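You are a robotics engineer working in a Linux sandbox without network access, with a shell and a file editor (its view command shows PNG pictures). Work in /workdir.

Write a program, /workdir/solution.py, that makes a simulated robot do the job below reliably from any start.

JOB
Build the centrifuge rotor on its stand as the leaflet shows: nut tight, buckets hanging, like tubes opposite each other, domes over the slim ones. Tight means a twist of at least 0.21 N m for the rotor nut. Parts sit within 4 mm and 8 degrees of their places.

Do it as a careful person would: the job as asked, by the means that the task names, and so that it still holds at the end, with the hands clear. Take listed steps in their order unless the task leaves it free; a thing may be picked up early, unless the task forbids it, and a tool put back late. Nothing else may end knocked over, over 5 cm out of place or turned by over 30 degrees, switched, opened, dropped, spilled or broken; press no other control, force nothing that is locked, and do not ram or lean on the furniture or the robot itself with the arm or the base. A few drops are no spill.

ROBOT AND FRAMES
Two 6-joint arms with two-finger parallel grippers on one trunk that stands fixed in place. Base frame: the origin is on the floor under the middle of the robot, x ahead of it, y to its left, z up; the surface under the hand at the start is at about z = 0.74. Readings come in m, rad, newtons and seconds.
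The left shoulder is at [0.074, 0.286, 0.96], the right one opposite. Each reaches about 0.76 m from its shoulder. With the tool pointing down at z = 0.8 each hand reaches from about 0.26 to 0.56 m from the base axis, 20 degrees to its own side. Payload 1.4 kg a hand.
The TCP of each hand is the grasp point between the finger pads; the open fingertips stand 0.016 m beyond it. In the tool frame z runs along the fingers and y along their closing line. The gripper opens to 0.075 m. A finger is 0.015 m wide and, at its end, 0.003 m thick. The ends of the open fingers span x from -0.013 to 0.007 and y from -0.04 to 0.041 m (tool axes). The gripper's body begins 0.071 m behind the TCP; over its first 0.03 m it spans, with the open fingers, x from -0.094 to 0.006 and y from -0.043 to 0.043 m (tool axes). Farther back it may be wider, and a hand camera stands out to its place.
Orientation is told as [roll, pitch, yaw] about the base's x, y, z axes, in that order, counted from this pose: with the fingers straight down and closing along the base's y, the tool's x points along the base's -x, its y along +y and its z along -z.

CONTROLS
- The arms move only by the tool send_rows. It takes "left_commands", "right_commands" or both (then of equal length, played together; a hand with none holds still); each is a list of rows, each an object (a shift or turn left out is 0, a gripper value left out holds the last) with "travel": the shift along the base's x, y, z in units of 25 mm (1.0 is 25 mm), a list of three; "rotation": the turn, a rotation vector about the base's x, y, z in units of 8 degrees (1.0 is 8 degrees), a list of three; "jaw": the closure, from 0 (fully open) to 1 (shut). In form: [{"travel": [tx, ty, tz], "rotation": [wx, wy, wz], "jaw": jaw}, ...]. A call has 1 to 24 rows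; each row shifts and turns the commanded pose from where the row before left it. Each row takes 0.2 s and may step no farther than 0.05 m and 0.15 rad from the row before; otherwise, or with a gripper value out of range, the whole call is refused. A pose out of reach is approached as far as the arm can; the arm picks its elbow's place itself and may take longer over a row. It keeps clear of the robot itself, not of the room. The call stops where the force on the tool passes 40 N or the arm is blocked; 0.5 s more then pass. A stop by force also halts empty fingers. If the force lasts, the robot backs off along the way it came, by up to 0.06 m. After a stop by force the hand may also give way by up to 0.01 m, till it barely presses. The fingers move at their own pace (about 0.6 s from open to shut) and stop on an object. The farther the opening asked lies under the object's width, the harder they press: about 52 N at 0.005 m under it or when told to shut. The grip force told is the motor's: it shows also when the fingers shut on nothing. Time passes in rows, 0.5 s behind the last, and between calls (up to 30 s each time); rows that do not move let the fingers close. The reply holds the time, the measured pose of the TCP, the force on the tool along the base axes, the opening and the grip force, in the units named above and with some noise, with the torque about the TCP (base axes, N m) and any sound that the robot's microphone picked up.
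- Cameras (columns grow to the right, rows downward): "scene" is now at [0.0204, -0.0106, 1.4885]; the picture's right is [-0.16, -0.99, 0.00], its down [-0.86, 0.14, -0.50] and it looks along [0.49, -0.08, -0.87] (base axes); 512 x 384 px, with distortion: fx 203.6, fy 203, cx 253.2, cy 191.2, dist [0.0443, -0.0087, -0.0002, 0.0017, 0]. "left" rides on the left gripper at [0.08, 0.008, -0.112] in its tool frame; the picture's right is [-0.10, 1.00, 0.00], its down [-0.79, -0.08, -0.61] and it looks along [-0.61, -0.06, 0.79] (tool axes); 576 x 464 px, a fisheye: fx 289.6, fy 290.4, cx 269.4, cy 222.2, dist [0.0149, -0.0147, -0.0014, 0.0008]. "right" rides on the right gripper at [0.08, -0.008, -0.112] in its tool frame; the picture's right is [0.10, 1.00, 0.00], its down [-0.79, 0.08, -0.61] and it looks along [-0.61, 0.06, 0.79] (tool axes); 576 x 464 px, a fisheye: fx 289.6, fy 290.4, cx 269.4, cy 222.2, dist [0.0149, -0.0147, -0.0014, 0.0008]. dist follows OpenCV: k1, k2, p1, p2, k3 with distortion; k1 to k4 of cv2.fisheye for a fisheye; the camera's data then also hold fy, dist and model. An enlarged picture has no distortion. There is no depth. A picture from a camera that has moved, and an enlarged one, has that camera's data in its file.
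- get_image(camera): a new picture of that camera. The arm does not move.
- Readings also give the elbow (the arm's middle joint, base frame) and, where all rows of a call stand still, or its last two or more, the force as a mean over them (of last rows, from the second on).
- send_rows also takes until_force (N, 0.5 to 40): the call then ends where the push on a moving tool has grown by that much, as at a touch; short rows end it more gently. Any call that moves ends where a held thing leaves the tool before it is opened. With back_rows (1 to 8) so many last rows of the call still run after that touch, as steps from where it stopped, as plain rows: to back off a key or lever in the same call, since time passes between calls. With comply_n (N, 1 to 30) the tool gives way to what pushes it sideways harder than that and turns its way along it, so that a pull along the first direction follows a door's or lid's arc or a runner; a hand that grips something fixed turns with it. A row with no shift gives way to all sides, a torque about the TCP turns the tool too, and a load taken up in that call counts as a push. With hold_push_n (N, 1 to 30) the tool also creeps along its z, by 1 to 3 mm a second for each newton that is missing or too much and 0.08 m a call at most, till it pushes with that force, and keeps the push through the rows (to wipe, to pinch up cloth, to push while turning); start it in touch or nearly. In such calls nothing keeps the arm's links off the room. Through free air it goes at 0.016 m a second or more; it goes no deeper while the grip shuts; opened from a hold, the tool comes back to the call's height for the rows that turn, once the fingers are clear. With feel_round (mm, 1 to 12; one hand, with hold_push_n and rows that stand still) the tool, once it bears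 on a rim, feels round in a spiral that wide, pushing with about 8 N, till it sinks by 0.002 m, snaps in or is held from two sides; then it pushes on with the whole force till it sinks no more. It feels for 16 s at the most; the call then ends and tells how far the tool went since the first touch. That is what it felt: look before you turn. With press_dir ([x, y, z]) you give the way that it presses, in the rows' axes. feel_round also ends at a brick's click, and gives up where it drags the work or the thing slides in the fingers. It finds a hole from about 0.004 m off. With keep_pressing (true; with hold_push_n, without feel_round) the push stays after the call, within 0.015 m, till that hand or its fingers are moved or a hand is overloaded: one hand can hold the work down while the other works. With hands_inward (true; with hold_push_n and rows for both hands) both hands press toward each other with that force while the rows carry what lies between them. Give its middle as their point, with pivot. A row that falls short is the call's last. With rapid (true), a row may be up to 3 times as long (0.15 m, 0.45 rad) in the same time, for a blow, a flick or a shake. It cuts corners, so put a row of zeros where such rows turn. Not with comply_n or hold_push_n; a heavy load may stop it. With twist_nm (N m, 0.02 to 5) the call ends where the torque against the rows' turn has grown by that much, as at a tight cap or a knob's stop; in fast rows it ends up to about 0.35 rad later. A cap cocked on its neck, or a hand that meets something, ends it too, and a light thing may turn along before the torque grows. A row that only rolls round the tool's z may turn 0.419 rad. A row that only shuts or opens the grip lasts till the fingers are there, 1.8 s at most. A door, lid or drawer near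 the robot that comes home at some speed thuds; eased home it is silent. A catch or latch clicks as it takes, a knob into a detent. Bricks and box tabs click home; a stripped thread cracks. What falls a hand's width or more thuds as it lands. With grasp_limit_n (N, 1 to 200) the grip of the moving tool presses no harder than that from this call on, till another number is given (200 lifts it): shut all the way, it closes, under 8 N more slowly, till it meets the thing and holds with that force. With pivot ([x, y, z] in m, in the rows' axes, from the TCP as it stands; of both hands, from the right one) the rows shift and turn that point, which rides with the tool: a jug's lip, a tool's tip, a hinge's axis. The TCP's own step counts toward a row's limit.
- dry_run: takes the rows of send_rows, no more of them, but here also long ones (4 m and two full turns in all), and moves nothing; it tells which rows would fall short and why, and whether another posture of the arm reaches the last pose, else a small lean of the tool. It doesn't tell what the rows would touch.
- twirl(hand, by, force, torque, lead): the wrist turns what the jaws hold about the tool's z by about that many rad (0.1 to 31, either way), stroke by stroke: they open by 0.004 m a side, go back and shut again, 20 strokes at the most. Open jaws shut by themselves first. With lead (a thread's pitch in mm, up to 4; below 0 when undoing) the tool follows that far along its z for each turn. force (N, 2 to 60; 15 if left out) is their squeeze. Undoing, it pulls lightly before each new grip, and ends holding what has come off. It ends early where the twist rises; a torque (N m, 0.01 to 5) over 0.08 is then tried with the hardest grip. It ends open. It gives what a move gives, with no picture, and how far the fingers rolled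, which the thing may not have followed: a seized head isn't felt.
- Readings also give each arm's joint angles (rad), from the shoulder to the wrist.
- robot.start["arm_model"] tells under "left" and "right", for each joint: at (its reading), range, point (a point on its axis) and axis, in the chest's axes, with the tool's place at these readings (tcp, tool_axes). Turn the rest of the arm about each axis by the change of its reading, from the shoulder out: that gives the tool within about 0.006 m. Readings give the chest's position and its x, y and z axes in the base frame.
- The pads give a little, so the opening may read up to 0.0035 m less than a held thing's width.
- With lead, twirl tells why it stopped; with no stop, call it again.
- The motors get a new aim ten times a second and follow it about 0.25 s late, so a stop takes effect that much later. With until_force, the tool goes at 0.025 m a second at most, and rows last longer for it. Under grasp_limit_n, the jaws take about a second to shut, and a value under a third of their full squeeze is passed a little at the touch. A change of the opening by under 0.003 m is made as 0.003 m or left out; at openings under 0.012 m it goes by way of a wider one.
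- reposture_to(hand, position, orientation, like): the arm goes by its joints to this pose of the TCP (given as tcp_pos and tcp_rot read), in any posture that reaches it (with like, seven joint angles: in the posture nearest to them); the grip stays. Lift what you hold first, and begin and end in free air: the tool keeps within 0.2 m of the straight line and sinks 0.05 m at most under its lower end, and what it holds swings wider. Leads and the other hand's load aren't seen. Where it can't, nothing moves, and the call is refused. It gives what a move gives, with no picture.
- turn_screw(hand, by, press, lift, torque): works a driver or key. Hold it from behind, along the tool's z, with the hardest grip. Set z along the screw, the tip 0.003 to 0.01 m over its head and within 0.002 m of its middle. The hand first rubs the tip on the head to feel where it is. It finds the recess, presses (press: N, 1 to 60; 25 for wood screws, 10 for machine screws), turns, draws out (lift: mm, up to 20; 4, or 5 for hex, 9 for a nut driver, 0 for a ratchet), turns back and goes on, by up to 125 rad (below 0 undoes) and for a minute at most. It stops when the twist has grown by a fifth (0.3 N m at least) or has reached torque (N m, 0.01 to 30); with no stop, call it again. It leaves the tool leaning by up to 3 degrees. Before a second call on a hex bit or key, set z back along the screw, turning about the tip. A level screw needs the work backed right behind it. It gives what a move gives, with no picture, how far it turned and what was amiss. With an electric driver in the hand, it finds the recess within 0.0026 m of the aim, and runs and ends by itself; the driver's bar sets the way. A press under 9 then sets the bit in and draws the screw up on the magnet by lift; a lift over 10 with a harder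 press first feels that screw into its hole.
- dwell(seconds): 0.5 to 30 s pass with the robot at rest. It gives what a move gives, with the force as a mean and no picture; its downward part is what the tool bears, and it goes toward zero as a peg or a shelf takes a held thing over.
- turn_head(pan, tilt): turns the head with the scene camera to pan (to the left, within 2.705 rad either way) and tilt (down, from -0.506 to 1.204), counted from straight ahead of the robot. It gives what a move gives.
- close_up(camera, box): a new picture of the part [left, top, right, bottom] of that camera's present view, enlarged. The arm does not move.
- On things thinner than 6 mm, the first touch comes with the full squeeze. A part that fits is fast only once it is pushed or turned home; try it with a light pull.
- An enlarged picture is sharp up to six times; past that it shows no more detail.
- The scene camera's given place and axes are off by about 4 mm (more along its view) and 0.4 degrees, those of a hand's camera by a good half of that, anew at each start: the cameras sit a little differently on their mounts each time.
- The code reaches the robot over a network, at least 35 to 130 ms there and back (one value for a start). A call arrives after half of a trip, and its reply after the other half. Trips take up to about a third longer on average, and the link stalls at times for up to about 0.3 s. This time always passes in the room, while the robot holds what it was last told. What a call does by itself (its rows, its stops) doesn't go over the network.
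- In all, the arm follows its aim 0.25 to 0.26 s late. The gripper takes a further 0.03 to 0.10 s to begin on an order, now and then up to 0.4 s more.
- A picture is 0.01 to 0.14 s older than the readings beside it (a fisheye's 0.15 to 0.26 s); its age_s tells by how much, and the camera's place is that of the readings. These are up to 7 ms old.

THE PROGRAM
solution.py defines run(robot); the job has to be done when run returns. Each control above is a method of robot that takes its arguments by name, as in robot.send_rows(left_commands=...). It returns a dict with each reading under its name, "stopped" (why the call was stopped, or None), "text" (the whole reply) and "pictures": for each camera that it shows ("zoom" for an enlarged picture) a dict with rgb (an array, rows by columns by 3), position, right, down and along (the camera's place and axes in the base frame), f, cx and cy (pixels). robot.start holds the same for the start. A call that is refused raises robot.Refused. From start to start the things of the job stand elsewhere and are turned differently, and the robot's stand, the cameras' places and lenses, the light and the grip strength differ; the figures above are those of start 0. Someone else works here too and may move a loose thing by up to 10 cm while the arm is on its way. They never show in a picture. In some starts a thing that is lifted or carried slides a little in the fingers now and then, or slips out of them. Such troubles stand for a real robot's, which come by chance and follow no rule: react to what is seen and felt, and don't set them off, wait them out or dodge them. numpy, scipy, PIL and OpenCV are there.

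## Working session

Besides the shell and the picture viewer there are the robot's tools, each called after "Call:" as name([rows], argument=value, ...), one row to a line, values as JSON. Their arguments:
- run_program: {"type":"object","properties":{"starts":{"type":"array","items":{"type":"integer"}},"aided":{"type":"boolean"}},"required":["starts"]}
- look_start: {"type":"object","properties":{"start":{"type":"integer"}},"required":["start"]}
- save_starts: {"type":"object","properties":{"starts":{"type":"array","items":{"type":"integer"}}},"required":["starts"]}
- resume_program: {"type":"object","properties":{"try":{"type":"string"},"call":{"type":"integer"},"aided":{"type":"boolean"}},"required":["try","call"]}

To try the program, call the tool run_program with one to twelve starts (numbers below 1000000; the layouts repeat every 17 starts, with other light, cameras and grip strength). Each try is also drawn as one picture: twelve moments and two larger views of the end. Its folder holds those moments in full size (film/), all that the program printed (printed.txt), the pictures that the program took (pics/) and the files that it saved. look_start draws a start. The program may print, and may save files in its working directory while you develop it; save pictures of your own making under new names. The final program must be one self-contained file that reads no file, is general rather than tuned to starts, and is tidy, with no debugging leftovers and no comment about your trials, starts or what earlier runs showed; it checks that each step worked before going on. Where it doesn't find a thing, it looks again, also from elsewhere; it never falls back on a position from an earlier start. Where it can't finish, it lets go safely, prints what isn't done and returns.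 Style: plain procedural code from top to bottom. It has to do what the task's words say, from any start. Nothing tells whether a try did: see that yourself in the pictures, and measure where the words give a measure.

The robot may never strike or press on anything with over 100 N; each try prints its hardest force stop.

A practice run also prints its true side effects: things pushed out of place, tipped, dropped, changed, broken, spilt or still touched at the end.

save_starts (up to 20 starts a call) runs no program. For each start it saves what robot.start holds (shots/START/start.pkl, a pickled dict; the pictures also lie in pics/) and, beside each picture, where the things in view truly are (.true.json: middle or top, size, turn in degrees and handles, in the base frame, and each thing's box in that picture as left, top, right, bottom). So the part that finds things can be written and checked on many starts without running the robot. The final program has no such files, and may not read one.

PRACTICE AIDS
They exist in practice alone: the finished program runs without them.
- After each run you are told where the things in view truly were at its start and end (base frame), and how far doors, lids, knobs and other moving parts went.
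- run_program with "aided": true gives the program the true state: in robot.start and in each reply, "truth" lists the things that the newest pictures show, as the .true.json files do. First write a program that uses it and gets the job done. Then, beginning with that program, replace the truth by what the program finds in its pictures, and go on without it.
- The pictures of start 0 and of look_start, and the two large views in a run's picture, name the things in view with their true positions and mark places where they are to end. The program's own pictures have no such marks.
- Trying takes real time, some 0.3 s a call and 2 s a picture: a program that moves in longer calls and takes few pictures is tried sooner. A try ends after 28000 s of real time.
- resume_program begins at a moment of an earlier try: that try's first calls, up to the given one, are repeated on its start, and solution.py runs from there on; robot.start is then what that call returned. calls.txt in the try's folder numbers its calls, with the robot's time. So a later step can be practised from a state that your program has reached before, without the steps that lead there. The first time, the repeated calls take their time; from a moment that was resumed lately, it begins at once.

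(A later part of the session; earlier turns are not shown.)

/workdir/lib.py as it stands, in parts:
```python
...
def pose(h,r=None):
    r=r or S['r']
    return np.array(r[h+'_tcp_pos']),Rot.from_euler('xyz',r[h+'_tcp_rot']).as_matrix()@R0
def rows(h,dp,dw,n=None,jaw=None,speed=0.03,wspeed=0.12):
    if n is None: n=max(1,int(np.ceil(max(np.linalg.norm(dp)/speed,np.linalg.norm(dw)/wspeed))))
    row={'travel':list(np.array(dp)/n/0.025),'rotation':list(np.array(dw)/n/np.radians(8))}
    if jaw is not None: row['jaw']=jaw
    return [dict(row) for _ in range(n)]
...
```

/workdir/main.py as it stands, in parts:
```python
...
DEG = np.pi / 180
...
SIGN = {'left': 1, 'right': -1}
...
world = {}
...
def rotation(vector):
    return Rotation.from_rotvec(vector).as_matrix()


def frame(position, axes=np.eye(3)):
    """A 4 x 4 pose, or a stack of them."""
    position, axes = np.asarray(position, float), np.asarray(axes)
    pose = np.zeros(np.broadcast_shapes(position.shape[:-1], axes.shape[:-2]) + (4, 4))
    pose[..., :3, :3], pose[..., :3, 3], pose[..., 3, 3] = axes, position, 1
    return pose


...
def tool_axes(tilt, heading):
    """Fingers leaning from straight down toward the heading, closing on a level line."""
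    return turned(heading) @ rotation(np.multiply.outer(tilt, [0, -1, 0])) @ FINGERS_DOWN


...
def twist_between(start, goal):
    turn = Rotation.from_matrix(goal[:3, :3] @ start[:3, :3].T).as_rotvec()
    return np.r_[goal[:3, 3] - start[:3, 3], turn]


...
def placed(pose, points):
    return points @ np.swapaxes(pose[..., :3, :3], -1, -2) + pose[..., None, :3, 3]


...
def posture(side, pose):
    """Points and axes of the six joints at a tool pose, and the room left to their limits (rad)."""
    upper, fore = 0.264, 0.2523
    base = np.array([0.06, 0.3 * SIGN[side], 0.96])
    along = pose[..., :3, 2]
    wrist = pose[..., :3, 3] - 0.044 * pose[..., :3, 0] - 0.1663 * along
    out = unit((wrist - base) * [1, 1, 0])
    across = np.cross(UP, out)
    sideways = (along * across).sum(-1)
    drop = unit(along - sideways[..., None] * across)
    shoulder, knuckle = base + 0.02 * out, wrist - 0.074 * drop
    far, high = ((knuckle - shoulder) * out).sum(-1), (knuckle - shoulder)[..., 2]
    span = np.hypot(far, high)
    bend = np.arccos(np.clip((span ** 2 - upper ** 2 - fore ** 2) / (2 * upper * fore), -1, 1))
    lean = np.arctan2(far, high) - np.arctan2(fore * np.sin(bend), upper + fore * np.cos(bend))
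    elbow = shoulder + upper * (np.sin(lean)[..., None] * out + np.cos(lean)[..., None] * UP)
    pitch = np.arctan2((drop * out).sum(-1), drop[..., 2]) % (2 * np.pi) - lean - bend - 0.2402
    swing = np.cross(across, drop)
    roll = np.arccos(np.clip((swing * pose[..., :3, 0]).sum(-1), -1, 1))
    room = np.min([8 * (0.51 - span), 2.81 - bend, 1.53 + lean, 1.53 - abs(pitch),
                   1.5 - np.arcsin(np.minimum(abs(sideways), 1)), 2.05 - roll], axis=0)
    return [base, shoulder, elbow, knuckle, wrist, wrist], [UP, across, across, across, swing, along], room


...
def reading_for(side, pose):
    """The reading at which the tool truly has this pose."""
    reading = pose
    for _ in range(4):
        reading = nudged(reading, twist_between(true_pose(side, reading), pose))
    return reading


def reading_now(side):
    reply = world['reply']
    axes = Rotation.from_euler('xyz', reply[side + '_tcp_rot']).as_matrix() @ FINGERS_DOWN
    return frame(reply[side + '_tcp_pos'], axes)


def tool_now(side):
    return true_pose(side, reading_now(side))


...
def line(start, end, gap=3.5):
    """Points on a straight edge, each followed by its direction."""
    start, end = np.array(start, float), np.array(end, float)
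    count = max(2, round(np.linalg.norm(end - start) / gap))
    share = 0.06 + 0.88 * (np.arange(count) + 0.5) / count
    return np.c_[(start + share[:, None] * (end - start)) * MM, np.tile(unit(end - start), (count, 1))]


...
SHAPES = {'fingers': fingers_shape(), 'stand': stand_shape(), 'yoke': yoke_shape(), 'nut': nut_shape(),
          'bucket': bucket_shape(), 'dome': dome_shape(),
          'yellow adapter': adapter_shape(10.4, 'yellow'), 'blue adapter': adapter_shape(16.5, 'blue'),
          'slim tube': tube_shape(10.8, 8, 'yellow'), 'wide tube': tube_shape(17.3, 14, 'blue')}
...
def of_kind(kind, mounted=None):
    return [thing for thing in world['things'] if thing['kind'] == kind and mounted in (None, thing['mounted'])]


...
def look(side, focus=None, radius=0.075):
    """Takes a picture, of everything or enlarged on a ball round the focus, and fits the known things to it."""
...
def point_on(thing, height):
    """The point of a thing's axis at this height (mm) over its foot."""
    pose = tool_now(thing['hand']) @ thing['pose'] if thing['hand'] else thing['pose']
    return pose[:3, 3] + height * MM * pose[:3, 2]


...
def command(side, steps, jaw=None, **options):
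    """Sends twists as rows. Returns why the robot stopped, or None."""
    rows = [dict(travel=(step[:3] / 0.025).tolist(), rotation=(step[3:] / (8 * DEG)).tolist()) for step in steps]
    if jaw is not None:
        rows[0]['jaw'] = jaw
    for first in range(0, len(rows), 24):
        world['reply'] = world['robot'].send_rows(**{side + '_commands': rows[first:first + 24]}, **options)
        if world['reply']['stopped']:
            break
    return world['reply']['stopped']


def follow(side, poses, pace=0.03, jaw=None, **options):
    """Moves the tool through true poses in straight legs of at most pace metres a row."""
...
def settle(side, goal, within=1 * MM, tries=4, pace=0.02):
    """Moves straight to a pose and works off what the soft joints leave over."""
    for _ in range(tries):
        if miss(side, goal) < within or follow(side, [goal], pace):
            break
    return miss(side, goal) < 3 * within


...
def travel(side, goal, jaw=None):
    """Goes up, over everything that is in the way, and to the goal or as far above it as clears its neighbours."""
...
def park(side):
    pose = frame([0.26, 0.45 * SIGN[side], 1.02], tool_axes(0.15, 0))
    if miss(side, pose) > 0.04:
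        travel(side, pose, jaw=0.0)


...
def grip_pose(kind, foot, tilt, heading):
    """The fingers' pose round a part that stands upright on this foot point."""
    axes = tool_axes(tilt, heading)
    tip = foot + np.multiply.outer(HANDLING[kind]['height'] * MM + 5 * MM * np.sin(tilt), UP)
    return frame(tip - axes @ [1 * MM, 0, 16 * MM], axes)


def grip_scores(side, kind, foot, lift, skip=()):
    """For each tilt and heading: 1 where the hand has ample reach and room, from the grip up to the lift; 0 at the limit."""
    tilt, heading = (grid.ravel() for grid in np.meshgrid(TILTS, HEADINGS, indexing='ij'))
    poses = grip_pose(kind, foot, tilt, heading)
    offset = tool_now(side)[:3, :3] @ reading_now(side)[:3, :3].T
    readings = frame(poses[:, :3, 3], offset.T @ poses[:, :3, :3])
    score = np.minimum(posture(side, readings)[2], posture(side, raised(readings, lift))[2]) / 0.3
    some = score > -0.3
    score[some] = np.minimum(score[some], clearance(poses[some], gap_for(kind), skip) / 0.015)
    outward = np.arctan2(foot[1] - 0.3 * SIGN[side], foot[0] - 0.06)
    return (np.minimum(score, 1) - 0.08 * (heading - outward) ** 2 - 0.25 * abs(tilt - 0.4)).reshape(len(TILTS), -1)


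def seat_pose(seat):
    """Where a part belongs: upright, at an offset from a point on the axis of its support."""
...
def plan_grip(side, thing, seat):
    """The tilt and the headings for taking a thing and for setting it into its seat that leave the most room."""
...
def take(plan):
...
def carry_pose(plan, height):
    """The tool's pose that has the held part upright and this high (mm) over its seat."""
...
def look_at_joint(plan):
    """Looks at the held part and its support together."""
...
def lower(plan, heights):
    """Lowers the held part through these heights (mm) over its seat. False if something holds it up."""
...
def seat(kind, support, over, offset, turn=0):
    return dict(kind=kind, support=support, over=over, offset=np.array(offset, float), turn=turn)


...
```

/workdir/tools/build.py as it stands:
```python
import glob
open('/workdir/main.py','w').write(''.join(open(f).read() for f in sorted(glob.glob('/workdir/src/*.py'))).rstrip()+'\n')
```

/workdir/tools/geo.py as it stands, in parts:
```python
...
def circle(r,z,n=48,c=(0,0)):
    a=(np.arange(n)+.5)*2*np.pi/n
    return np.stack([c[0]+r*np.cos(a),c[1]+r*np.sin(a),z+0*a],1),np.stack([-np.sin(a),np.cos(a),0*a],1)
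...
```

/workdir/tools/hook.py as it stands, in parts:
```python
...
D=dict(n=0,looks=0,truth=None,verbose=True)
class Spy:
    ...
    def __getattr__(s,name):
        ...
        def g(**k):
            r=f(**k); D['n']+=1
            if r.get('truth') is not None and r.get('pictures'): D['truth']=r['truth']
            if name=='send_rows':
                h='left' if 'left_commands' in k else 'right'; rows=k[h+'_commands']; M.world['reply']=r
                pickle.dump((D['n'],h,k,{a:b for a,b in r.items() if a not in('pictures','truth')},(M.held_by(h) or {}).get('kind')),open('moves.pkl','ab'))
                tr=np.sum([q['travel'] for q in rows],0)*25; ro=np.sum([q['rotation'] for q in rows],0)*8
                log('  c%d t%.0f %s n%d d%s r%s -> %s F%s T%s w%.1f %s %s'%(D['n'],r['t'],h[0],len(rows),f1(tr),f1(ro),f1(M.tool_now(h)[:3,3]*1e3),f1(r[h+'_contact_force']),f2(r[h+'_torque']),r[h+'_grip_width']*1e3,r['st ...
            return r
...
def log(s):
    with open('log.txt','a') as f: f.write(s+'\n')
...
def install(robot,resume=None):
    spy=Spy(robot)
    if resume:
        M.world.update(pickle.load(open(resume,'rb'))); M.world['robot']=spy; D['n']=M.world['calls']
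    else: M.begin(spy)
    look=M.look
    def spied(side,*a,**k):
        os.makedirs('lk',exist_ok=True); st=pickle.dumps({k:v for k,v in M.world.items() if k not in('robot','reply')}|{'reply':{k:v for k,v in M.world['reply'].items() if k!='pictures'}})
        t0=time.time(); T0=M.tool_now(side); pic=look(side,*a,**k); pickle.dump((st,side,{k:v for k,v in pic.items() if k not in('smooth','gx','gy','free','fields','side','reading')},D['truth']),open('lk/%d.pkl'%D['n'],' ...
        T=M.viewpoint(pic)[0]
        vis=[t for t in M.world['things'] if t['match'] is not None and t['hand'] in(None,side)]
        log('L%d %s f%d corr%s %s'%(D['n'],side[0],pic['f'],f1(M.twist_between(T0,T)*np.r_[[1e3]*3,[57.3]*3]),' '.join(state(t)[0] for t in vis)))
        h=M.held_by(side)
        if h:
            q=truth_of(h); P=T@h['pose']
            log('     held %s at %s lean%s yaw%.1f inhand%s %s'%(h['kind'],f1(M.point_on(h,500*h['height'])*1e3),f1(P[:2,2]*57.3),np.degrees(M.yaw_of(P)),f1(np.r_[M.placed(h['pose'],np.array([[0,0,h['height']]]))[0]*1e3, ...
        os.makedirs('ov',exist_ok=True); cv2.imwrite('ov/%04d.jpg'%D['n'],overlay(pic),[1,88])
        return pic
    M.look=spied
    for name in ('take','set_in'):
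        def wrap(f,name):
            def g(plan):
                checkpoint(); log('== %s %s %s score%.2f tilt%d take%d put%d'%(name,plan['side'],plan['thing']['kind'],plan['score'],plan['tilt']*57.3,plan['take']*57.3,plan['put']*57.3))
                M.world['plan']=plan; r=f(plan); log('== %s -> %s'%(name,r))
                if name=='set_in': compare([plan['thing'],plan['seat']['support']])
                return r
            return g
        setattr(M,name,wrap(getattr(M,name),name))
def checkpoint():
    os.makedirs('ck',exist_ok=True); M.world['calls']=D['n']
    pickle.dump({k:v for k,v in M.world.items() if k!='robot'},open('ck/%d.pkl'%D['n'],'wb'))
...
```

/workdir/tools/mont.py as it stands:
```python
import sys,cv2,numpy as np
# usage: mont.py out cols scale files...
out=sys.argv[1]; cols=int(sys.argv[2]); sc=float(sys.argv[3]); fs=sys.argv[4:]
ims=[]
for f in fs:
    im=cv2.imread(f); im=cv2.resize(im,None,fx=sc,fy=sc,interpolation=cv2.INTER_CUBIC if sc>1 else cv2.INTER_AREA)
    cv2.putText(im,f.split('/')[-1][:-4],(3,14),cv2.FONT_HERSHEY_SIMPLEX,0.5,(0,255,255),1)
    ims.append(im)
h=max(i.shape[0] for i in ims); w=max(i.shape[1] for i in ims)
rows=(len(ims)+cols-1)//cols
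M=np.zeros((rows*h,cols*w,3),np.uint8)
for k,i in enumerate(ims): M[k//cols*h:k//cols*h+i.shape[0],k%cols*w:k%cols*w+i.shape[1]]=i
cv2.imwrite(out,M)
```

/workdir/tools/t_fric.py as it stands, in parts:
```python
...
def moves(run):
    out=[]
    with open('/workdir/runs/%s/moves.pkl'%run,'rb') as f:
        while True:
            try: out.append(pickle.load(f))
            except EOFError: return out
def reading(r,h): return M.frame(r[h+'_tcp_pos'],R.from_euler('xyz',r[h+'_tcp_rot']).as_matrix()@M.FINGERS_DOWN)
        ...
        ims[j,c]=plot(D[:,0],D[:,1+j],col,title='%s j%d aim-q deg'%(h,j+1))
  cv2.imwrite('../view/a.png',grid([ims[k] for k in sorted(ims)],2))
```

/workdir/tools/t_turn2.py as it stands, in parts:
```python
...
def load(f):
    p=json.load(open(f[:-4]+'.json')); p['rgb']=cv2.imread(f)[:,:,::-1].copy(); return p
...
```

```bash
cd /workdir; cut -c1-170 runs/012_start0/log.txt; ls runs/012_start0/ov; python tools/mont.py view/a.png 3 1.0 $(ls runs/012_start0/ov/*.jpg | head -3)
```

```text
== take right nut score1.39 tilt24 take-15 put80
  c49 t60 l n18 d[-234.4 476.1 99.9] r[9.7 22.1 49.8] -> [259.7 448.9 1024.9] F[-1.5 -1.1 0.1] T[0.00 0.01 0.03] w75.0  
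  c50 t62 r n7 d[24.3 86.0 -174.4] r[-0.7 -15.6 -17.5] -> [291.5 -371.2 846.0] F[-1.1 -0.1 0.8] T[0.01 0.03 0.05] w45.9  
L51 r f289 corr[1.4 -0.6 0.0 0.1 -0.2 -0.0] st2:66 bl3:90 bl4:87 ye5:89 ye6:85 do7:75 do8:78 nu9:90 wi11:80 yo14:59
  c52 t64 r n3 d[-1.6 -3.1 -58.7] r[-0.4 0.3 0.1] -> [290.3 -373.2 792.4] F[0.1 0.5 0.5] T[0.03 0.01 0.00] w45.9  
L53 r f534 corr[-0.5 0.9 1.0 0.0 0.0 -0.0] bl4:93 ye5:78 ye6:85 do8:83 nu9:97
  c54 t65 r n2 d[-0.5 -1.7 -29.8] r[-0.1 0.0 0.0] -> [290.1 -372.6 792.8] F[-0.3 -0.3 1.0] T[0.02 0.04 -0.03] w45.9  
L55 r f532 corr[-0.4 0.3 0.7 0.0 0.1 -0.0] bl4:96 ye5:73 ye6:80 do8:80 nu9:98
  c56 t67 r n2 d[-0.6 -1.7 -31.6] r[-0.1 -0.0 0.0] -> [290.0 -372.5 792.8] F[0.4 0.0 0.3] T[-0.04 0.01 0.03] w45.9  
  c57 t67 r n2 d[-0.5 -1.7 -31.5] r[-0.1 -0.1 0.1] -> [290.0 -372.5 792.8] F[0.4 0.9 0.7] T[0.00 0.00 -0.01] w45.9  
  c58 t68 r n2 d[-0.5 -1.7 -31.5] r[-0.1 -0.1 0.1] -> [290.0 -372.5 792.8] F[-0.1 0.3 0.8] T[0.03 0.03 0.02] w45.9  
  c59 t69 r n2 d[-0.5 -1.7 -31.5] r[-0.1 -0.1 0.1] -> [289.9 -372.5 792.8] F[0.6 0.8 0.7] T[0.02 0.01 0.00] w45.9  
  c60 t70 r n3 d[0.3 0.5 54.1] r[0.0 -0.0 0.0] -> [288.0 -371.4 843.8] F[0.1 -0.7 -1.5] T[0.02 -0.03 0.00] w45.9  
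== take -> False
  c61 t72 r n24 d[-164.7 84.7 67.6] r[62.5 -92.8 20.4] -> [256.5 -356.8 846.2] F[0.0 -0.7 0.5] T[0.02 0.02 -0.01] w45.9  
  c62 t73 r n10 d[-61.3 31.4 -11.8] r[27.5 -38.8 7.9] -> [256.5 -356.8 846.2] F[1.9 1.4 0.2] T[0.00 0.04 -0.01] w45.9  
  c63 t74 r n24 d[-126.5 62.4 -447.5] r[48.2 -72.2 15.0] -> [256.4 -356.8 846.2] F[0.2 0.0 -0.4] T[0.00 0.05 -0.01] w45.9  
  c64 t74 r n14 d[-73.8 36.4 -261.1] r[28.1 -42.1 8.7] -> [256.4 -356.8 846.1] F[0.8 -0.2 0.0] T[0.02 0.06 0.00] w45.9  
  c65 t75 r n24 d[-126.5 62.4 -447.5] r[48.2 -72.2 15.0] -> [256.4 -356.8 846.1] F[0.6 0.4 0.1] T[-0.01 0.02 -0.02] w45.9  
  c66 t76 r n14 d[-73.8 36.4 -261.0] r[28.1 -42.1 8.7] -> [256.4 -356.8 846.1] F[1.2 -1.0 -0.3] T[0.03 0.06 0.00] w45.9  
L67 r f134 corr[0.9 0.9 1.4 -0.4 -0.1 0.2] st2:63 bl3:72 bl4:72 ye5:58 ye6:74 do7:35 do8:30 wi10:46 wi11:62 sl13:26 yo14:65 bu15:55 bu16:88 bu17:65 bu18:59
   TRUTH ([0.485, -0.025, 0.804], -75.0, 0, [0.74, 0.869]) ([0.3, -0.371, 0.749], -31.0, 0, [0.74, 0.759])
  c68 t77 r n24 d[-125.7 62.8 -454.1] r[48.7 -72.3 15.4] -> [257.5 -356.0 846.7] F[1.3 0.6 0.1] T[-0.01 0.01 -0.02] w45.9  
  c69 t78 r n14 d[-73.3 36.6 -264.9] r[28.4 -42.2 9.0] -> [257.5 -356.0 846.7] F[-0.1 0.2 0.6] T[0.03 0.01 -0.03] w45.9  
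  c70 t79 r n24 d[-125.6 62.8 -454.1] r[48.7 -72.3 15.4] -> [257.5 -356.0 846.6] F[0.3 -0.5 -0.2] T[0.02 0.01 -0.02] w45.9  
  c71 t80 r n14 d[-73.3 36.6 -264.9] r[28.4 -42.2 9.0] -> [257.5 -356.0 846.6] F[0.9 -0.4 1.1] T[0.02 0.02 -0.02] w45.9  
L72 r f134 corr[-0.3 0.2 0.8 0.0 -0.1 0.1] st2:59 bl3:71 bl4:75 ye5:58 ye6:73 do7:37 do8:32 wi10:51 wi11:63 sl13:28 yo14:65 bu15:57 bu16:86 bu17:66 bu18:58
   TRUTH ([0.485, -0.025, 0.804], -75.0, 0, [0.74, 0.869]) ([0.3, -0.371, 0.749], -31.0, 0, [0.74, 0.759])
  c73 t81 r n24 d[-125.6 62.9 -456.8] r[48.8 -72.3 15.4] -> [257.6 -355.9 846.7] F[1.5 -0.7 -0.6] T[0.00 0.01 -0.02] w45.9  
  c74 t82 r n14 d[-73.3 36.7 -266.5] r[28.4 -42.2 9.0] -> [257.6 -355.9 846.7] F[0.2 0.6 -0.1] T[0.01 0.01 -0.02] w45.9  
  c75 t83 r n24 d[-125.6 62.9 -456.8] r[48.8 -72.3 15.4] -> [257.5 -355.9 846.7] F[1.5 -0.2 -0.4] T[0.02 0.00 0.01] w45.9  
  c76 t84 r n14 d[-73.3 36.7 -266.5] r[28.4 -42.2 9.0] -> [257.5 -355.9 846.6] F[0.6 -1.0 0.3] T[0.01 0.02 -0.03] w45.9  
L77 r f134 corr[-0.4 0.2 0.8 0.0 -0.1 0.1] st2:55 bl3:71 bl4:70 ye5:60 ye6:74 do7:38 do8:27 wi10:44 wi11:63 sl13:26 yo14:65 bu15:61 bu16:85 bu17:66 bu18:58
   TRUTH ([0.485, -0.025, 0.804], -75.0, 0, [0.74, 0.869]) ([0.3, -0.371, 0.749], -31.0, 0, [0.74, 0.759])
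  c78 t85 r n24 d[-125.3 63.1 -458.1] r[48.8 -72.3 15.4] -> [257.5 -355.8 846.6] F[1.5 -1.0 0.2] T[0.00 0.02 -0.01] w45.9  
  c79 t86 r n14 d[-73.1 36.8 -267.2] r[28.5 -42.2 9.0] -> [257.5 -355.8 846.6] F[1.4 -0.1 0.6] T[0.00 0.03 -0.02] w45.9  
  c80 t86 r n24 d[-125.3 63.1 -458.1] r[48.8 -72.2 15.3] -> [257.5 -355.8 846.6] F[0.0 -0.2 0.1] T[-0.03 0.03 0.01] w45.9  
  c81 t87 r n14 d[-73.1 36.8 -267.2] r[28.5 -42.1 8.9] -> [257.5 -355.8 846.6] F[0.2 0.3 0.8] T[0.01 0.01 0.00] w45.9  
L82 r f134 corr[-0.6 0.2 0.7 -0.1 -0.0 -0.0] st2:59 bl3:72 bl4:75 ye5:55 ye6:75 do7:37 do8:30 wi10:44 wi11:63 sl13:23 yo14:64 bu15:57 bu16:86 bu17:68 bu18:58
   TRUTH ([0.485, -0.025, 0.804], -75.0, 0, [0.74, 0.869]) ([0.3, -0.371, 0.749], -31.0, 0, [0.74, 0.759])
  c83 t89 r n24 d[-24.9 12.6 -91.5] r[9.7 -14.4 3.1] -> [258.2 -356.7 846.9] F[0.0 1.1 1.7] T[0.05 0.03 -0.07] w45.9  
  c84 t90 r n24 d[-24.9 12.6 -91.5] r[9.7 -14.4 3.1] -> [258.3 -356.7 847.0] F[0.4 -0.1 0.8] T[-0.01 0.01 -0.03] w45.9  
  c85 t90 r n24 d[-24.9 12.6 -91.5] r[9.7 -14.4 3.1] -> [258.2 -356.6 847.0] F[0.3 -0.1 1.0] T[0.00 0.06 -0.03] w45.9  
  c86 t91 r n24 d[-24.9 12.6 -91.5] r[9.7 -14.4 3.1] -> [258.2 -356.6 847.0] F[-0.8 -0.2 0.6] T[-0.01 0.00 0.02] w45.9  
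  c87 t92 r n24 d[-24.9 12.6 -91.5] r[9.7 -14.4 3.1] -> [258.2 -356.6 847.0] F[0.5 -0.1 0.2] T[0.02 0.00 -0.02] w45.9  
  c88 t93 r n24 d[-24.9 12.6 -91.5] r[9.7 -14.4 3.1] -> [258.2 -356.6 846.9] F[1.3 -0.9 0.6] T[0.03 0.02 0.01] w45.9  
  c89 t94 r n24 d[-24.9 12.6 -91.5] r[9.7 -14.4 3.1] -> [258.2 -356.6 846.9] F[-0.6 0.3 -0.1] T[-0.02 0.02 0.01] w45.9  
  c90 t94 r n23 d[-23.9 12.1 -87.7] r[9.3 -13.8 2.9] -> [258.1 -356.6 846.9] F[0.2 0.1 0.6] T[-0.02 0.03 -0.02] w45.9  
L91 r f1177 corr[-0.0 0.1 0.3 -0.0 -0.1 0.1] 
   TRUTH ([0.485, -0.025, 0.804], -75.0, 0, [0.74, 0.869]) ([0.3, -0.371, 0.749], -31.0, 0, [0.74, 0.759])
  c92 t96 r n24 d[-24.8 12.6 -91.4] r[9.6 -14.2 3.1] -> [258.1 -356.6 846.9] F[0.3 0.7 0.4] T[-0.01 0.03 -0.02] w45.9  
  c93 t96 r n24 d[-24.8 12.6 -91.4] r[9.6 -14.2 3.1] -> [258.1 -356.6 846.8] F[0.6 -0.3 0.5] T[0.00 0.04 -0.02] w45.9  
  c94 t97 r n24 d[-24.8 12.6 -91.4] r[9.6 -14.2 3.1] -> [258.1 -356.6 846.8] F[-0.6 1.4 0.4] T[-0.03 0.00 0.03] w45.9  
  c95 t98 r n24 d[-24.8 12.6 -91.4] r[9.6 -14.2 3.1] -> [258.1 -356.6 846.8] F[0.2 -0.1 1.1] T[0.00 0.02 -0.01] w45.9  
  c96 t99 r n24 d[-24.8 12.6 -91.4] r[9.6 -14.2 3.1] -> [258.1 -356.6 846.8] F[0.6 -0.2 1.1] T[0.02 0.02 -0.04] w45.9  
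  c97 t99 r n24 d[-24.8 12.6 -91.4] r[9.6 -14.2 3.1] -> [258.0 -356.6 846.8] F[0.7 0.5 0.2] T[-0.01 0.01 0.01] w45.9  
  c98 t100 r n24 d[-24.8 12.6 -91.4] r[9.6 -14.2 3.1] -> [258.0 -356.6 846.8] F[-0.3 0.1 0.4] T[0.03 0.02 0.03] w45.9  
  c99 t101 r n24 d[-24.8 12.6 -91.4] r[9.6 -14.2 3.1] -> [258.0 -356.6 846.7] F[-1.1 0.5 0.5] T[0.02 0.01 0.01] w45.9  
L100 r f1177 corr[-0.0 0.1 0.4 -0.0 -0.0 0.1] 
   TRUTH ([0.485, -0.025, 0.804], -75.0, 0, [0.74, 0.869]) ([0.3, -0.371, 0.749], -31.0, 0, [0.74, 0.759])
  c101 t102 r n24 d[-24.8 12.6 -91.8] r[9.6 -14.2 3.1] -> [258.0 -356.6 846.7] F[0.1 0.8 -1.1] T[-0.02 0.04 -0.03] w45.9  
  c102 t103 r n24 d[-24.8 12.6 -91.8] r[9.6 -14.2 3.1] -> [258.0 -356.6 846.7] F[0.1 0.6 0.4] T[0.00 0.00 0.01] w45.9  
  c103 t104 r n24 d[-24.8 12.6 -91.8] r[9.6 -14.2 3.1] -> [258.0 -356.6 846.7] F[1.0 0.5 0.8] T[-0.01 0.02 0.00] w45.9  
  c104 t104 r n24 d[-24.8 12.6 -91.8] r[9.6 -14.2 3.1] -> [258.0 -356.5 846.7] F[-0.2 -0.5 0.7] T[-0.02 0.01 -0.05] w45.9  
  c105 t105 r n24 d[-24.8 12.6 -91.8] r[9.6 -14.2 3.1] -> [257.9 -356.5 846.7] F[0.7 1.1 0.0] T[0.00 0.01 -0.02] w45.9  
  c106 t106 r n24 d[-24.8 12.6 -91.8] r[9.6 -14.2 3.1] -> [258.0 -356.2 846.7] F[0.2 -0.2 0.2] T[0.02 0.01 -0.01] w45.9  
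  c107 t107 r n24 d[-24.8 12.6 -91.8] r[9.6 -14.2 3.1] -> [258.0 -356.2 846.7] F[0.2 0.4 0.5] T[-0.01 0.00 -0.03] w45.9  
  c108 t108 r n24 d[-24.8 12.6 -91.8] r[9.6 -14.2 3.1] -> [258.0 -356.2 846.7] F[0.2 -0.5 -0.4] T[0.03 -0.01 -0.02] w45.9  
L109 r f1176 corr[-0.0 0.0 0.4 -0.1 -0.0 -0.0] 
   TRUTH ([0.485, -0.025, 0.804], -75.0, 0, [0.74, 0.869]) ([0.3, -0.371, 0.749], -31.0, 0, [0.74, 0.759])
0051.jpg
0053.jpg
0055.jpg
0067.jpg
0072.jpg
0077.jpg
0082.jpg
0091.jpg
0100.jpg
0109.jpg
```

View /workdir/view/a.png

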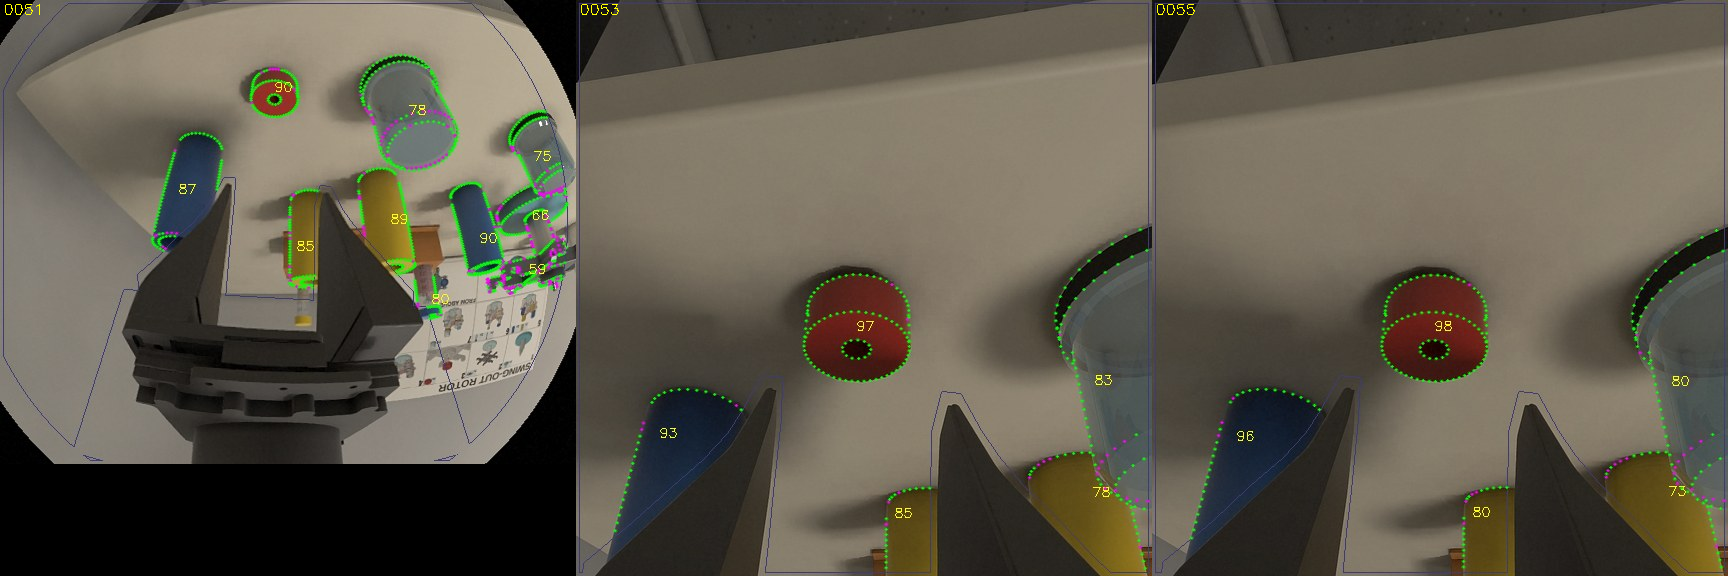

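```bash
cd /workdir/tools && python - <<'E'
from t_fric import *
for n,h,k,r,held in moves('012_start0'):
    if n in(52,54,61):
        print(n,r['text'][:900]); T=reading(r,h); print('room',M.posture(h,T)[2], [p.round(3) for p in M.posture(h,T)[0]])
import pickle
s=pickle.load(open('../shots/0/start.pkl','rb'))
for j in s['arm_model']['right']['joints'] if 'joints' in s['arm_model']['right'] else [s['arm_model']['right']]: print(j)
E
```

```text
52 t: 64.0
left_tcp_pos: [0.2574, 0.4447, 1.0243]
left_tcp_rot: [-0.035, -0.178, 0.063]
left_contact_force: [-0.9, -0.5, -0.5]
left_torque: [0.01, 0.01, 0.02]
left_grip_width: 0.075
left_gripper_force: 0.0
left_joint angles: [-0.621, -0.07, 0.0, 1.698, 1.379, 1.447, -0.553]
left_elbow: [0.0609, 0.3009, 1.223]
right_tcp_pos: [0.2951, -0.372, 0.7982]
right_tcp_rot: [0.003, -0.442, -0.291]
right_contact_force: [0.1, 0.5, 0.5]
right_torque: [0.03, 0.01, 0.0]
right_grip_width: 0.0459
right_gripper_force: 0.1
right_joint angles: [-0.3, -0.014, 0.0, 2.676, 0.038, 1.564, -0.009]
right_elbow: [0.076, -0.305, 1.2241]
right hand out of reach, approached as far as the arm can: row 3 (row 3: the arm would meet the robot's body; short by 0.006 m and 0.0 rad)
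right joints allow a turn about the tool's z of: [2.269, 0.0]
chest position: [-0.0001, -0.0001, 0.96]
chest axes: [[1.0, 0.0, 0.0], [0.0, 1.0, 0.0]
room 0.3750587158893639 [array([ 0.06, -0.3 ,  0.96]), array([ 0.08, -0.31,  0.96]), array([ 0.08, -0.3 ,  1.22]), array([ 0.23, -0.35,  1.03]), array([ 0.27, -0.36,  0.97]), array([ 0.27, -0.36,  0.97])]
54 t: 65.3
left_tcp_pos: [0.2575, 0.4447, 1.0244]
left_tcp_rot: [-0.035, -0.178, 0.063]
left_contact_force: [-0.7, -1.0, -0.7]
left_torque: [0.0, -0.01, 0.01]
left_grip_width: 0.075
left_gripper_force: 0.1
left_joint angles: [-0.621, -0.07, 0.0, 1.698, 1.379, 1.447, -0.553]
left_elbow: [0.0609, 0.3009, 1.223]
right_tcp_pos: [0.295, -0.372, 0.7982]
right_tcp_rot: [0.003, -0.442, -0.291]
right_contact_force: [-0.3, -0.3, 1.0]
right_torque: [0.02, 0.04, -0.03]
right_grip_width: 0.0459
right_gripper_force: 0.0
right_joint angles: [-0.3, -0.014, 0.0, 2.676, 0.04, 1.564, -0.007]
right_elbow: [0.076, -0.305, 1.2241]
right hand out of reach, approached as far as the arm can: row 1 (row 1: the arm would meet the robot's body; short by 0.014 m and 0.0 rad)
right joints allow a turn about the tool's z of: [2.269, 0.0]
chest position: [-0.0001, -0.0001, 0.96]
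chest axes: [[1.0, 0.0, 0.0], [0.0, 1.0, 0.
room 0.37469928944382946 [array([ 0.06, -0.3 ,  0.96]), array([ 0.08, -0.31,  0.96]), array([ 0.08, -0.3 ,  1.22]), array([ 0.23, -0.35,  1.03]), array([ 0.27, -0.36,  0.97]), array([ 0.27, -0.36,  0.97])]
61 t: 72.1
left_tcp_pos: [0.2575, 0.4448, 1.0245]
left_tcp_rot: [-0.033, -0.178, 0.063]
left_contact_force: [0.1, -0.4, -0.7]
left_torque: [0.01, 0.0, -0.02]
left_grip_width: 0.075
left_gripper_force: 0.1
left_joint angles: [-0.623, -0.07, 0.0, 1.696, 1.381, 1.447, -0.553]
left_elbow: [0.0609, 0.3009, 1.223]
right_tcp_pos: [0.2593, -0.3581, 0.8533]
right_tcp_rot: [0.361, -0.668, -0.414]
right_contact_force: [0.0, -0.7, 0.5]
right_torque: [0.02, 0.02, -0.01]
right_grip_width: 0.0459
right_gripper_force: 0.0
right_joint angles: [-0.632, -0.531, 0.0, 2.852, 0.232, 1.08, -0.194]
right_elbow: [-0.031, -0.2331, 1.1879]
right hand out of reach, approached as far as the arm can: row 7 (row 7: the arm would meet the robot's body; short by 0.007 m and 0.07 rad)
right joints allow a turn about the tool's z of: [1.571, -1.571]
chest position: [-0.0001, -0.0001, 0.96]
chest axes: [[1.0, 0.0, 0.0], [0.0,
room 0.19727228215576398 [array([ 0.06, -0.3 ,  0.96]), array([ 0.08, -0.31,  0.96]), array([-0.03, -0.23,  1.19]), array([ 0.15, -0.36,  1.06]), array([ 0.18, -0.39,  1.  ]), array([ 0.18, -0.39,  1.  ])]
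{'at': [0.42987, 0.08954, 0.0, 1.57743, 1.47184, 1.56591, 0.42813], 'range': [[-2.58309, 3.01942], [-1.53589, 2.05949], [0.0, 0.0], [0.03491, 3.05433], [-1.53589, 1.53589], [0.03491, 3.10669], [-2.05949, 2.05949]], 'point': [[0.06, -0.3, -0.0409], [0.0782, -0.2916, 0.0], [0.0782, -0.2916, 0.0], [0.0996, -0.2818, 0.2629], [0.3266, -0.1778, 0.2991], [0.3627, -0.1613, 0.2253], [0.3268, -0.1775, 0.1898]], 'axis': [[0.0, 0.0, 1.0], [-0.4167, 0.9091, 0.0], [0.0, 0.0, 0.0], [-0.4167, 0.9091, 0.0], [-0.4167, 0.9091, 0.0], [-0.909, -0.4167, -0.0029], [0.0006, 0.0057, -1.0]], 'slides': [False, False, False, False, False, False, False], 'tcp': [0.2829, -0.1768, 0.0588], 'tool_axes': [[-1.0, -0.0017, -0.0006], [-0.0017, 1.0, 0.0057], [0.0006, 0.0057, -1.0]]}
```

```bash
cd /workdir && cat > solution.py <<'E'
import sys; sys.path.insert(0,'/workdir/tools')
from hook import *
from main import *
def run(robot):
    install(robot); rng=np.random.default_rng(0); out=[]
    for side in SIGN: park(side)
    for k in range(420):
        side='right' if k<320 else 'left'
        P=frame([rng.uniform(.24,.34),SIGN[side]*rng.uniform(.08,.48),rng.choice([.76,.76,.795,.84])],tool_axes(np.radians(rng.uniform(6,45)),np.radians(rng.uniform(-70,70))))
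        A=frame([.34,P[1,3],.93],P[:3,:3]); B=frame([.36,P[1,3],P[2,3]+.02],P[:3,:3]); cur=reading_now(side); rows=[]
        for Q in (A,B,P):
            s=twist_between(cur,Q); cur=Q; rows.append(dict(travel=(s[:3]/.025).tolist(),rotation=(s[3:]/(8*DEG)).tolist()))
        r=robot.dry_run(**{side+'_commands':rows}); out.append((side,P,r['text']))
    pickle.dump(out,open('dry.pkl','wb'))
E
```

```text
(no output)
```

Call:
run_program(starts=[0], aided=true)

```text
start 0: the program ran to its end; ended at 30 s after 422 calls; force stops 0; side effects: none; picture: runs/013_start0/film.png
truly, at the start (base frame, m): rotor stand middle [0.485, -0.025, 0.804], turned -75.0 degrees; rotor yoke middle [0.391, 0.235, 0.755], turned -115.0 degrees; rotor bucket middle [0.66, 0.364, 0.784], turned -120.0 degrees; blue tube adapter middle [0.452, -0.164, 0.787], turned -77.0 degrees; wide spin tube middle [0.57, -0.194, 0.803], turned -90.0 degrees; rotor bucket middle [0.628, 0.271, 0.784], turned -71.0 degrees; yellow tube adapter middle [0.457, -0.355, 0.787], turned -83.0 degrees; slim spin tube middle [0.57, -0.252, 0.803], turned -90.0 degrees; aerosol dome middle [0.344, -0.126, 0.77], turned -54.0 degrees; rotor bucket middle [0.575, 0.184, 0.784], turned -85.0 degrees; blue tube adapter middle [0.359, -0.448, 0.787], turned -124.0 degrees; wide spin tube middle [0.569, -0.31, 0.803], turned -90.0 degrees; rotor bucket middle [0.598, 0.105, 0.784], turned -92.0 degrees; yellow tube adapter middle [0.424, -0.282, 0.787], turned -92.0 degrees; slim spin tube middle [0.569, -0.368, 0.803], turned -90.0 degrees; aerosol dome middle [0.308, -0.282, 0.77], turned -98.0 degrees
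truly, at the end (base frame, m): rotor stand middle [0.485, -0.025, 0.804], turned -75.0 degrees; rotor yoke middle [0.391, 0.235, 0.755], turned -115.0 degrees; rotor bucket middle [0.66, 0.364, 0.784], turned -120.0 degrees; blue tube adapter middle [0.452, -0.164, 0.787], turned -77.0 degrees; wide spin tube middle [0.57, -0.194, 0.803], turned -90.0 degrees; rotor bucket middle [0.628, 0.271, 0.784], turned -71.0 degrees; yellow tube adapter middle [0.457, -0.355, 0.787], turned -83.0 degrees; slim spin tube middle [0.57, -0.252, 0.803], turned -90.0 degrees; aerosol dome middle [0.344, -0.126, 0.77], turned -54.0 degrees; rotor bucket middle [0.575, 0.184, 0.784], turned -85.0 degrees; blue tube adapter middle [0.359, -0.448, 0.787], turned -124.0 degrees; wide spin tube middle [0.569, -0.31, 0.803], turned -90.0 degrees; rotor bucket middle [0.598, 0.105, 0.784], turned -92.0 degrees; yellow tube adapter middle [0.424, -0.282, 0.787], turned -92.0 degrees; slim spin tube middle [0.569, -0.368, 0.803], turned -90.0 degrees; aerosol dome middle [0.308, -0.282, 0.77], turned -98.0 degrees
```

```bash
cd /workdir/tools && python - <<'E'
from dev import *
import re,collections
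o=pickle.load(open('../runs/013_start0/dry.pkl','rb'))
c=collections.Counter(re.sub(r'[-\d.]+','#',t)[:230] for _,_,t in o)
for k,v in c.most_common(6): print(v,repr(k))
im=np.full((900,1500,3),255,np.uint8)
for side,P,t in o:
    cam=M.placed(P,np.array([[.087,.008*M.SIGN[side],-.121]]))[0]
    bad='body' in t; other='short' in t and not bad
    col=(0,0,255) if bad else (200,200,200) if other else (0,160,0)
    cv2.circle(im,(int(abs(cam[1])*1400),int((.32-cam[0])*3000)),4,col,-1)
    cv2.circle(im,(int(800+(cam[0]-.05)*2600),int((1.0-cam[2])*3800)),4,col,-1)
for x in np.arange(.05,.33,.05):
    cv2.line(im,(0,int((.32-x)*3000)),(780,int((.32-x)*3000)),(0,0,0)); cv2.putText(im,'x%.2f'%x,(0,int((.32-x)*3000)),0,.5,(0,0,0))
    cv2.line(im,(int(800+(x-.05)*2600),0),(int(800+(x-.05)*2600),900),(0,0,0)); cv2.putText(im,'x%.2f'%x,(int(800+(x-.05)*2600),890),0,.5,(0,0,0))
for y in np.arange(.1,.55,.1): cv2.putText(im,'y%.1f'%y,(int(y*1400),890),0,.5,(0,0,0))
for z in np.arange(.8,1.0,.05): cv2.putText(im,'z%.2f'%z,(800,int((1-z)*3800)),0,.5,(0,0,0))
cv2.imwrite('../view/a.png',cv2.resize(im,None,fx=.7,fy=.7,interpolation=cv2.INTER_AREA))
E
```

```text
331 'every row is in reach'
59 "right hand would fall short: row # (row #: the arm would meet the robot's body; short by # m and # rad; no clear posture reaches the last pose from here; it does with the tool turned by [#, #, #] rad about the base axes)"
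23 "left hand would fall short: row # (row #: the arm would meet the robot's body; short by # m and # rad; no clear posture reaches the last pose from here; it does with the tool turned by [#, #, #] rad about the base axes)"
3 "right hand would fall short: row # (row #: the arm would meet the robot's body; short by # m and # rad; no clear posture reaches the last pose from here)"
2 'left hand would fall short: row # (row #: joint # at its end (# is at the shoulder); short by # m and # rad; no clear posture reaches the last pose from here; it does with the tool turned by [#, #, #] rad about the base axes)'
1 'right hand would fall short: row # (row #: joint # at its end (# is at the shoulder); short by # m and # rad; no clear posture reaches the last pose from here; it does with the tool turned by [#, #, #] rad about the base axes)'
```

View /workdir/view/a.png

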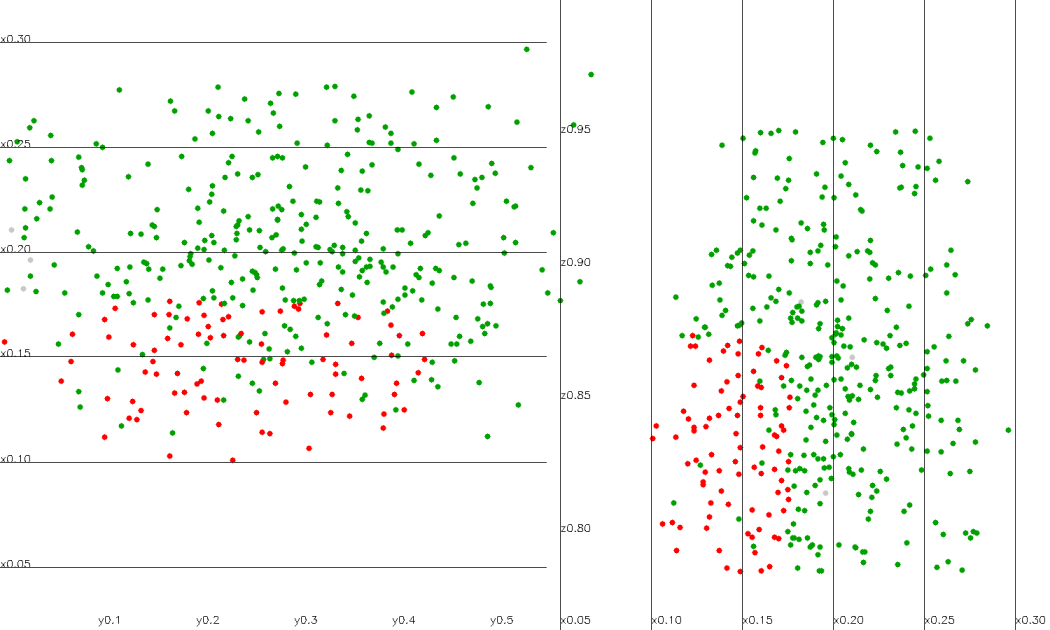

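```bash
cd /workdir && python - <<'E'
p='src/a_base.py'; s=open(p).read()
s=s.replace('''    room = np.min([8 * (0.51 - span), 2.81 - bend, 1.53 + lean, 1.53 - abs(pitch),
''','''    camera = pose[..., :3, 3] + 0.087 * pose[..., :3, 0] - 0.121 * along
    off_trunk = np.maximum(camera[..., 0] - 0.177, camera[..., 2] - 0.878)
    room = np.min([8 * (0.51 - span), 15 * off_trunk, 2.9 - bend, 1.53 + lean, 1.53 - abs(pitch),
''').replace('and the room left to their limits (rad)."""','and the room left to the arm\'s limits (about rad)."""')
open(p,'w').write(s)
p='src/e_plan.py'; s=open(p).read()
old=s[s.index("    offset = tool_now(side)"):s.index("    score = np.minimum(posture")]
s=s.replace(old,'''    outward = np.arctan2(foot[1] - 0.3 * SIGN[side], foot[0] - 0.06)
    usual = grip_pose(kind, foot, 0.6, outward)
    offset = twist_between(usual, reading_for(side, usual))
    readings = frame(poses[:, :3, 3] + offset[:3], rotation(offset[3:]) @ poses[:, :3, :3])
''')
s=s.replace('''    outward = np.arctan2(foot[1] - 0.3 * SIGN[side], foot[0] - 0.06)
    return (np''','''    return (np''')
open(p,'w').write(s)
p='src/d_motion.py'; s=open(p).read()
s=s.replace('''        if world['reply']['stopped']:
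            break
    return world['reply']['stopped']
''','''        stop = world['reply']['stopped'] or ('out of reach' if 'out of reach' in world['reply']['text'] else None)
        if stop:
            break
    return stop
''')
open(p,'w').write(s)
p='tools/hook.py'; s=open(p).read()
s=s.replace("if 'sound' in l.lower() or 'hear' in l.lower()","if not(l.startswith(('t:','left_','right_','chest','head')) or 'joints allow' in l)")
s=s.replace("M.world['robot']=spy; D['n']=M.world['calls']","M.world['robot']=spy; D['n']=M.world['calls']; [t.update(M.SHAPES[t['kind']]) for t in M.world['things']]")
open(p,'w').write(s)
E
python tools/build.py
cat > solution.py <<'E'
import sys; sys.path.insert(0,'/workdir/tools')
from hook import *
from main import *
def tn():
    q=[t for t in D['truth'] if t['name'] in('rotor nut','rotor stand')]
    log('   TRUTH '+' '.join(str((t['centre'],t['yaw'],t['tilt'],t['foot_top_z'])) for t in q))
def run(robot):
    install(robot,'/workdir/runs/011_start0/ck/48.pkl')
    stand,=of_kind('stand'); nut,=of_kind('nut'); side='right'
    plan=plan_grip(side,nut,seat('nut',stand,115,[0,0,0]))
    plan.update(put=80*DEG)
    assert M.take(plan); world['plan']=plan
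    travel(side,carry_pose(plan,40))
    for h in (30,24,20,18):
        settle(side,carry_pose(plan,h),tries=2); look_at_joint(plan); tn()
    checkpoint()
    for h in (15,12,9):
        follow(side,[carry_pose(plan,h)],0.004); M.look(side,point_on(nut,5),0.04); tn()
    checkpoint()
E
```

```text
(no output)
```

Call:
resume_program(try="runs/011_start0", call=48, aided=true)

```text
start 0: the program ran to its end; ended at 88 s after 28 calls; force stops 0; side effects: ro nut is still touched; picture: runs/014_start0/film.png
truly, at the start (base frame, m): rotor stand middle [0.485, -0.025, 0.804], turned -75.0 degrees; rotor yoke middle [0.391, 0.235, 0.755], turned -115.0 degrees; rotor bucket middle [0.66, 0.364, 0.784], turned -120.0 degrees; blue tube adapter middle [0.452, -0.164, 0.787], turned -77.0 degrees; wide spin tube middle [0.57, -0.194, 0.803], turned -90.0 degrees; rotor bucket middle [0.628, 0.271, 0.784], turned -71.0 degrees; yellow tube adapter middle [0.457, -0.355, 0.787], turned -83.0 degrees; slim spin tube middle [0.57, -0.252, 0.803], turned -90.0 degrees; aerosol dome middle [0.344, -0.126, 0.77], turned -54.0 degrees; rotor bucket middle [0.575, 0.184, 0.784], turned -85.0 degrees; blue tube adapter middle [0.359, -0.448, 0.787], turned -124.0 degrees; wide spin tube middle [0.569, -0.31, 0.803], turned -90.0 degrees; rotor bucket middle [0.598, 0.105, 0.784], turned -92.0 degrees; yellow tube adapter middle [0.424, -0.282, 0.787], turned -92.0 degrees; slim spin tube middle [0.569, -0.368, 0.803], turned -90.0 degrees; aerosol dome middle [0.308, -0.282, 0.77], turned -98.0 degrees
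truly, at the end (base frame, m): rotor stand middle [0.485, -0.025, 0.804], turned -75.0 degrees; rotor yoke middle [0.486, -0.026, 0.84], turned -165.0 degrees; rotor bucket middle [0.66, 0.364, 0.784], turned -120.0 degrees; blue tube adapter middle [0.452, -0.164, 0.787], turned -77.0 degrees; wide spin tube middle [0.57, -0.194, 0.803], turned -90.0 degrees; rotor bucket middle [0.628, 0.271, 0.784], turned -71.0 degrees; yellow tube adapter middle [0.457, -0.355, 0.787], turned -83.0 degrees; slim spin tube middle [0.57, -0.252, 0.803], turned -90.0 degrees; aerosol dome middle [0.344, -0.126, 0.77], turned -54.0 degrees; rotor bucket middle [0.575, 0.184, 0.784], turned -85.0 degrees; blue tube adapter middle [0.359, -0.448, 0.787], turned -124.0 degrees; wide spin tube middle [0.569, -0.31, 0.803], turned -90.0 degrees; rotor bucket middle [0.598, 0.105, 0.784], turned -92.0 degrees; yellow tube adapter middle [0.424, -0.282, 0.787], turned -92.0 degrees; slim spin tube middle [0.569, -0.368, 0.803], turned -90.0 degrees; aerosol dome middle [0.308, -0.282, 0.77], turned -98.0 degrees
```

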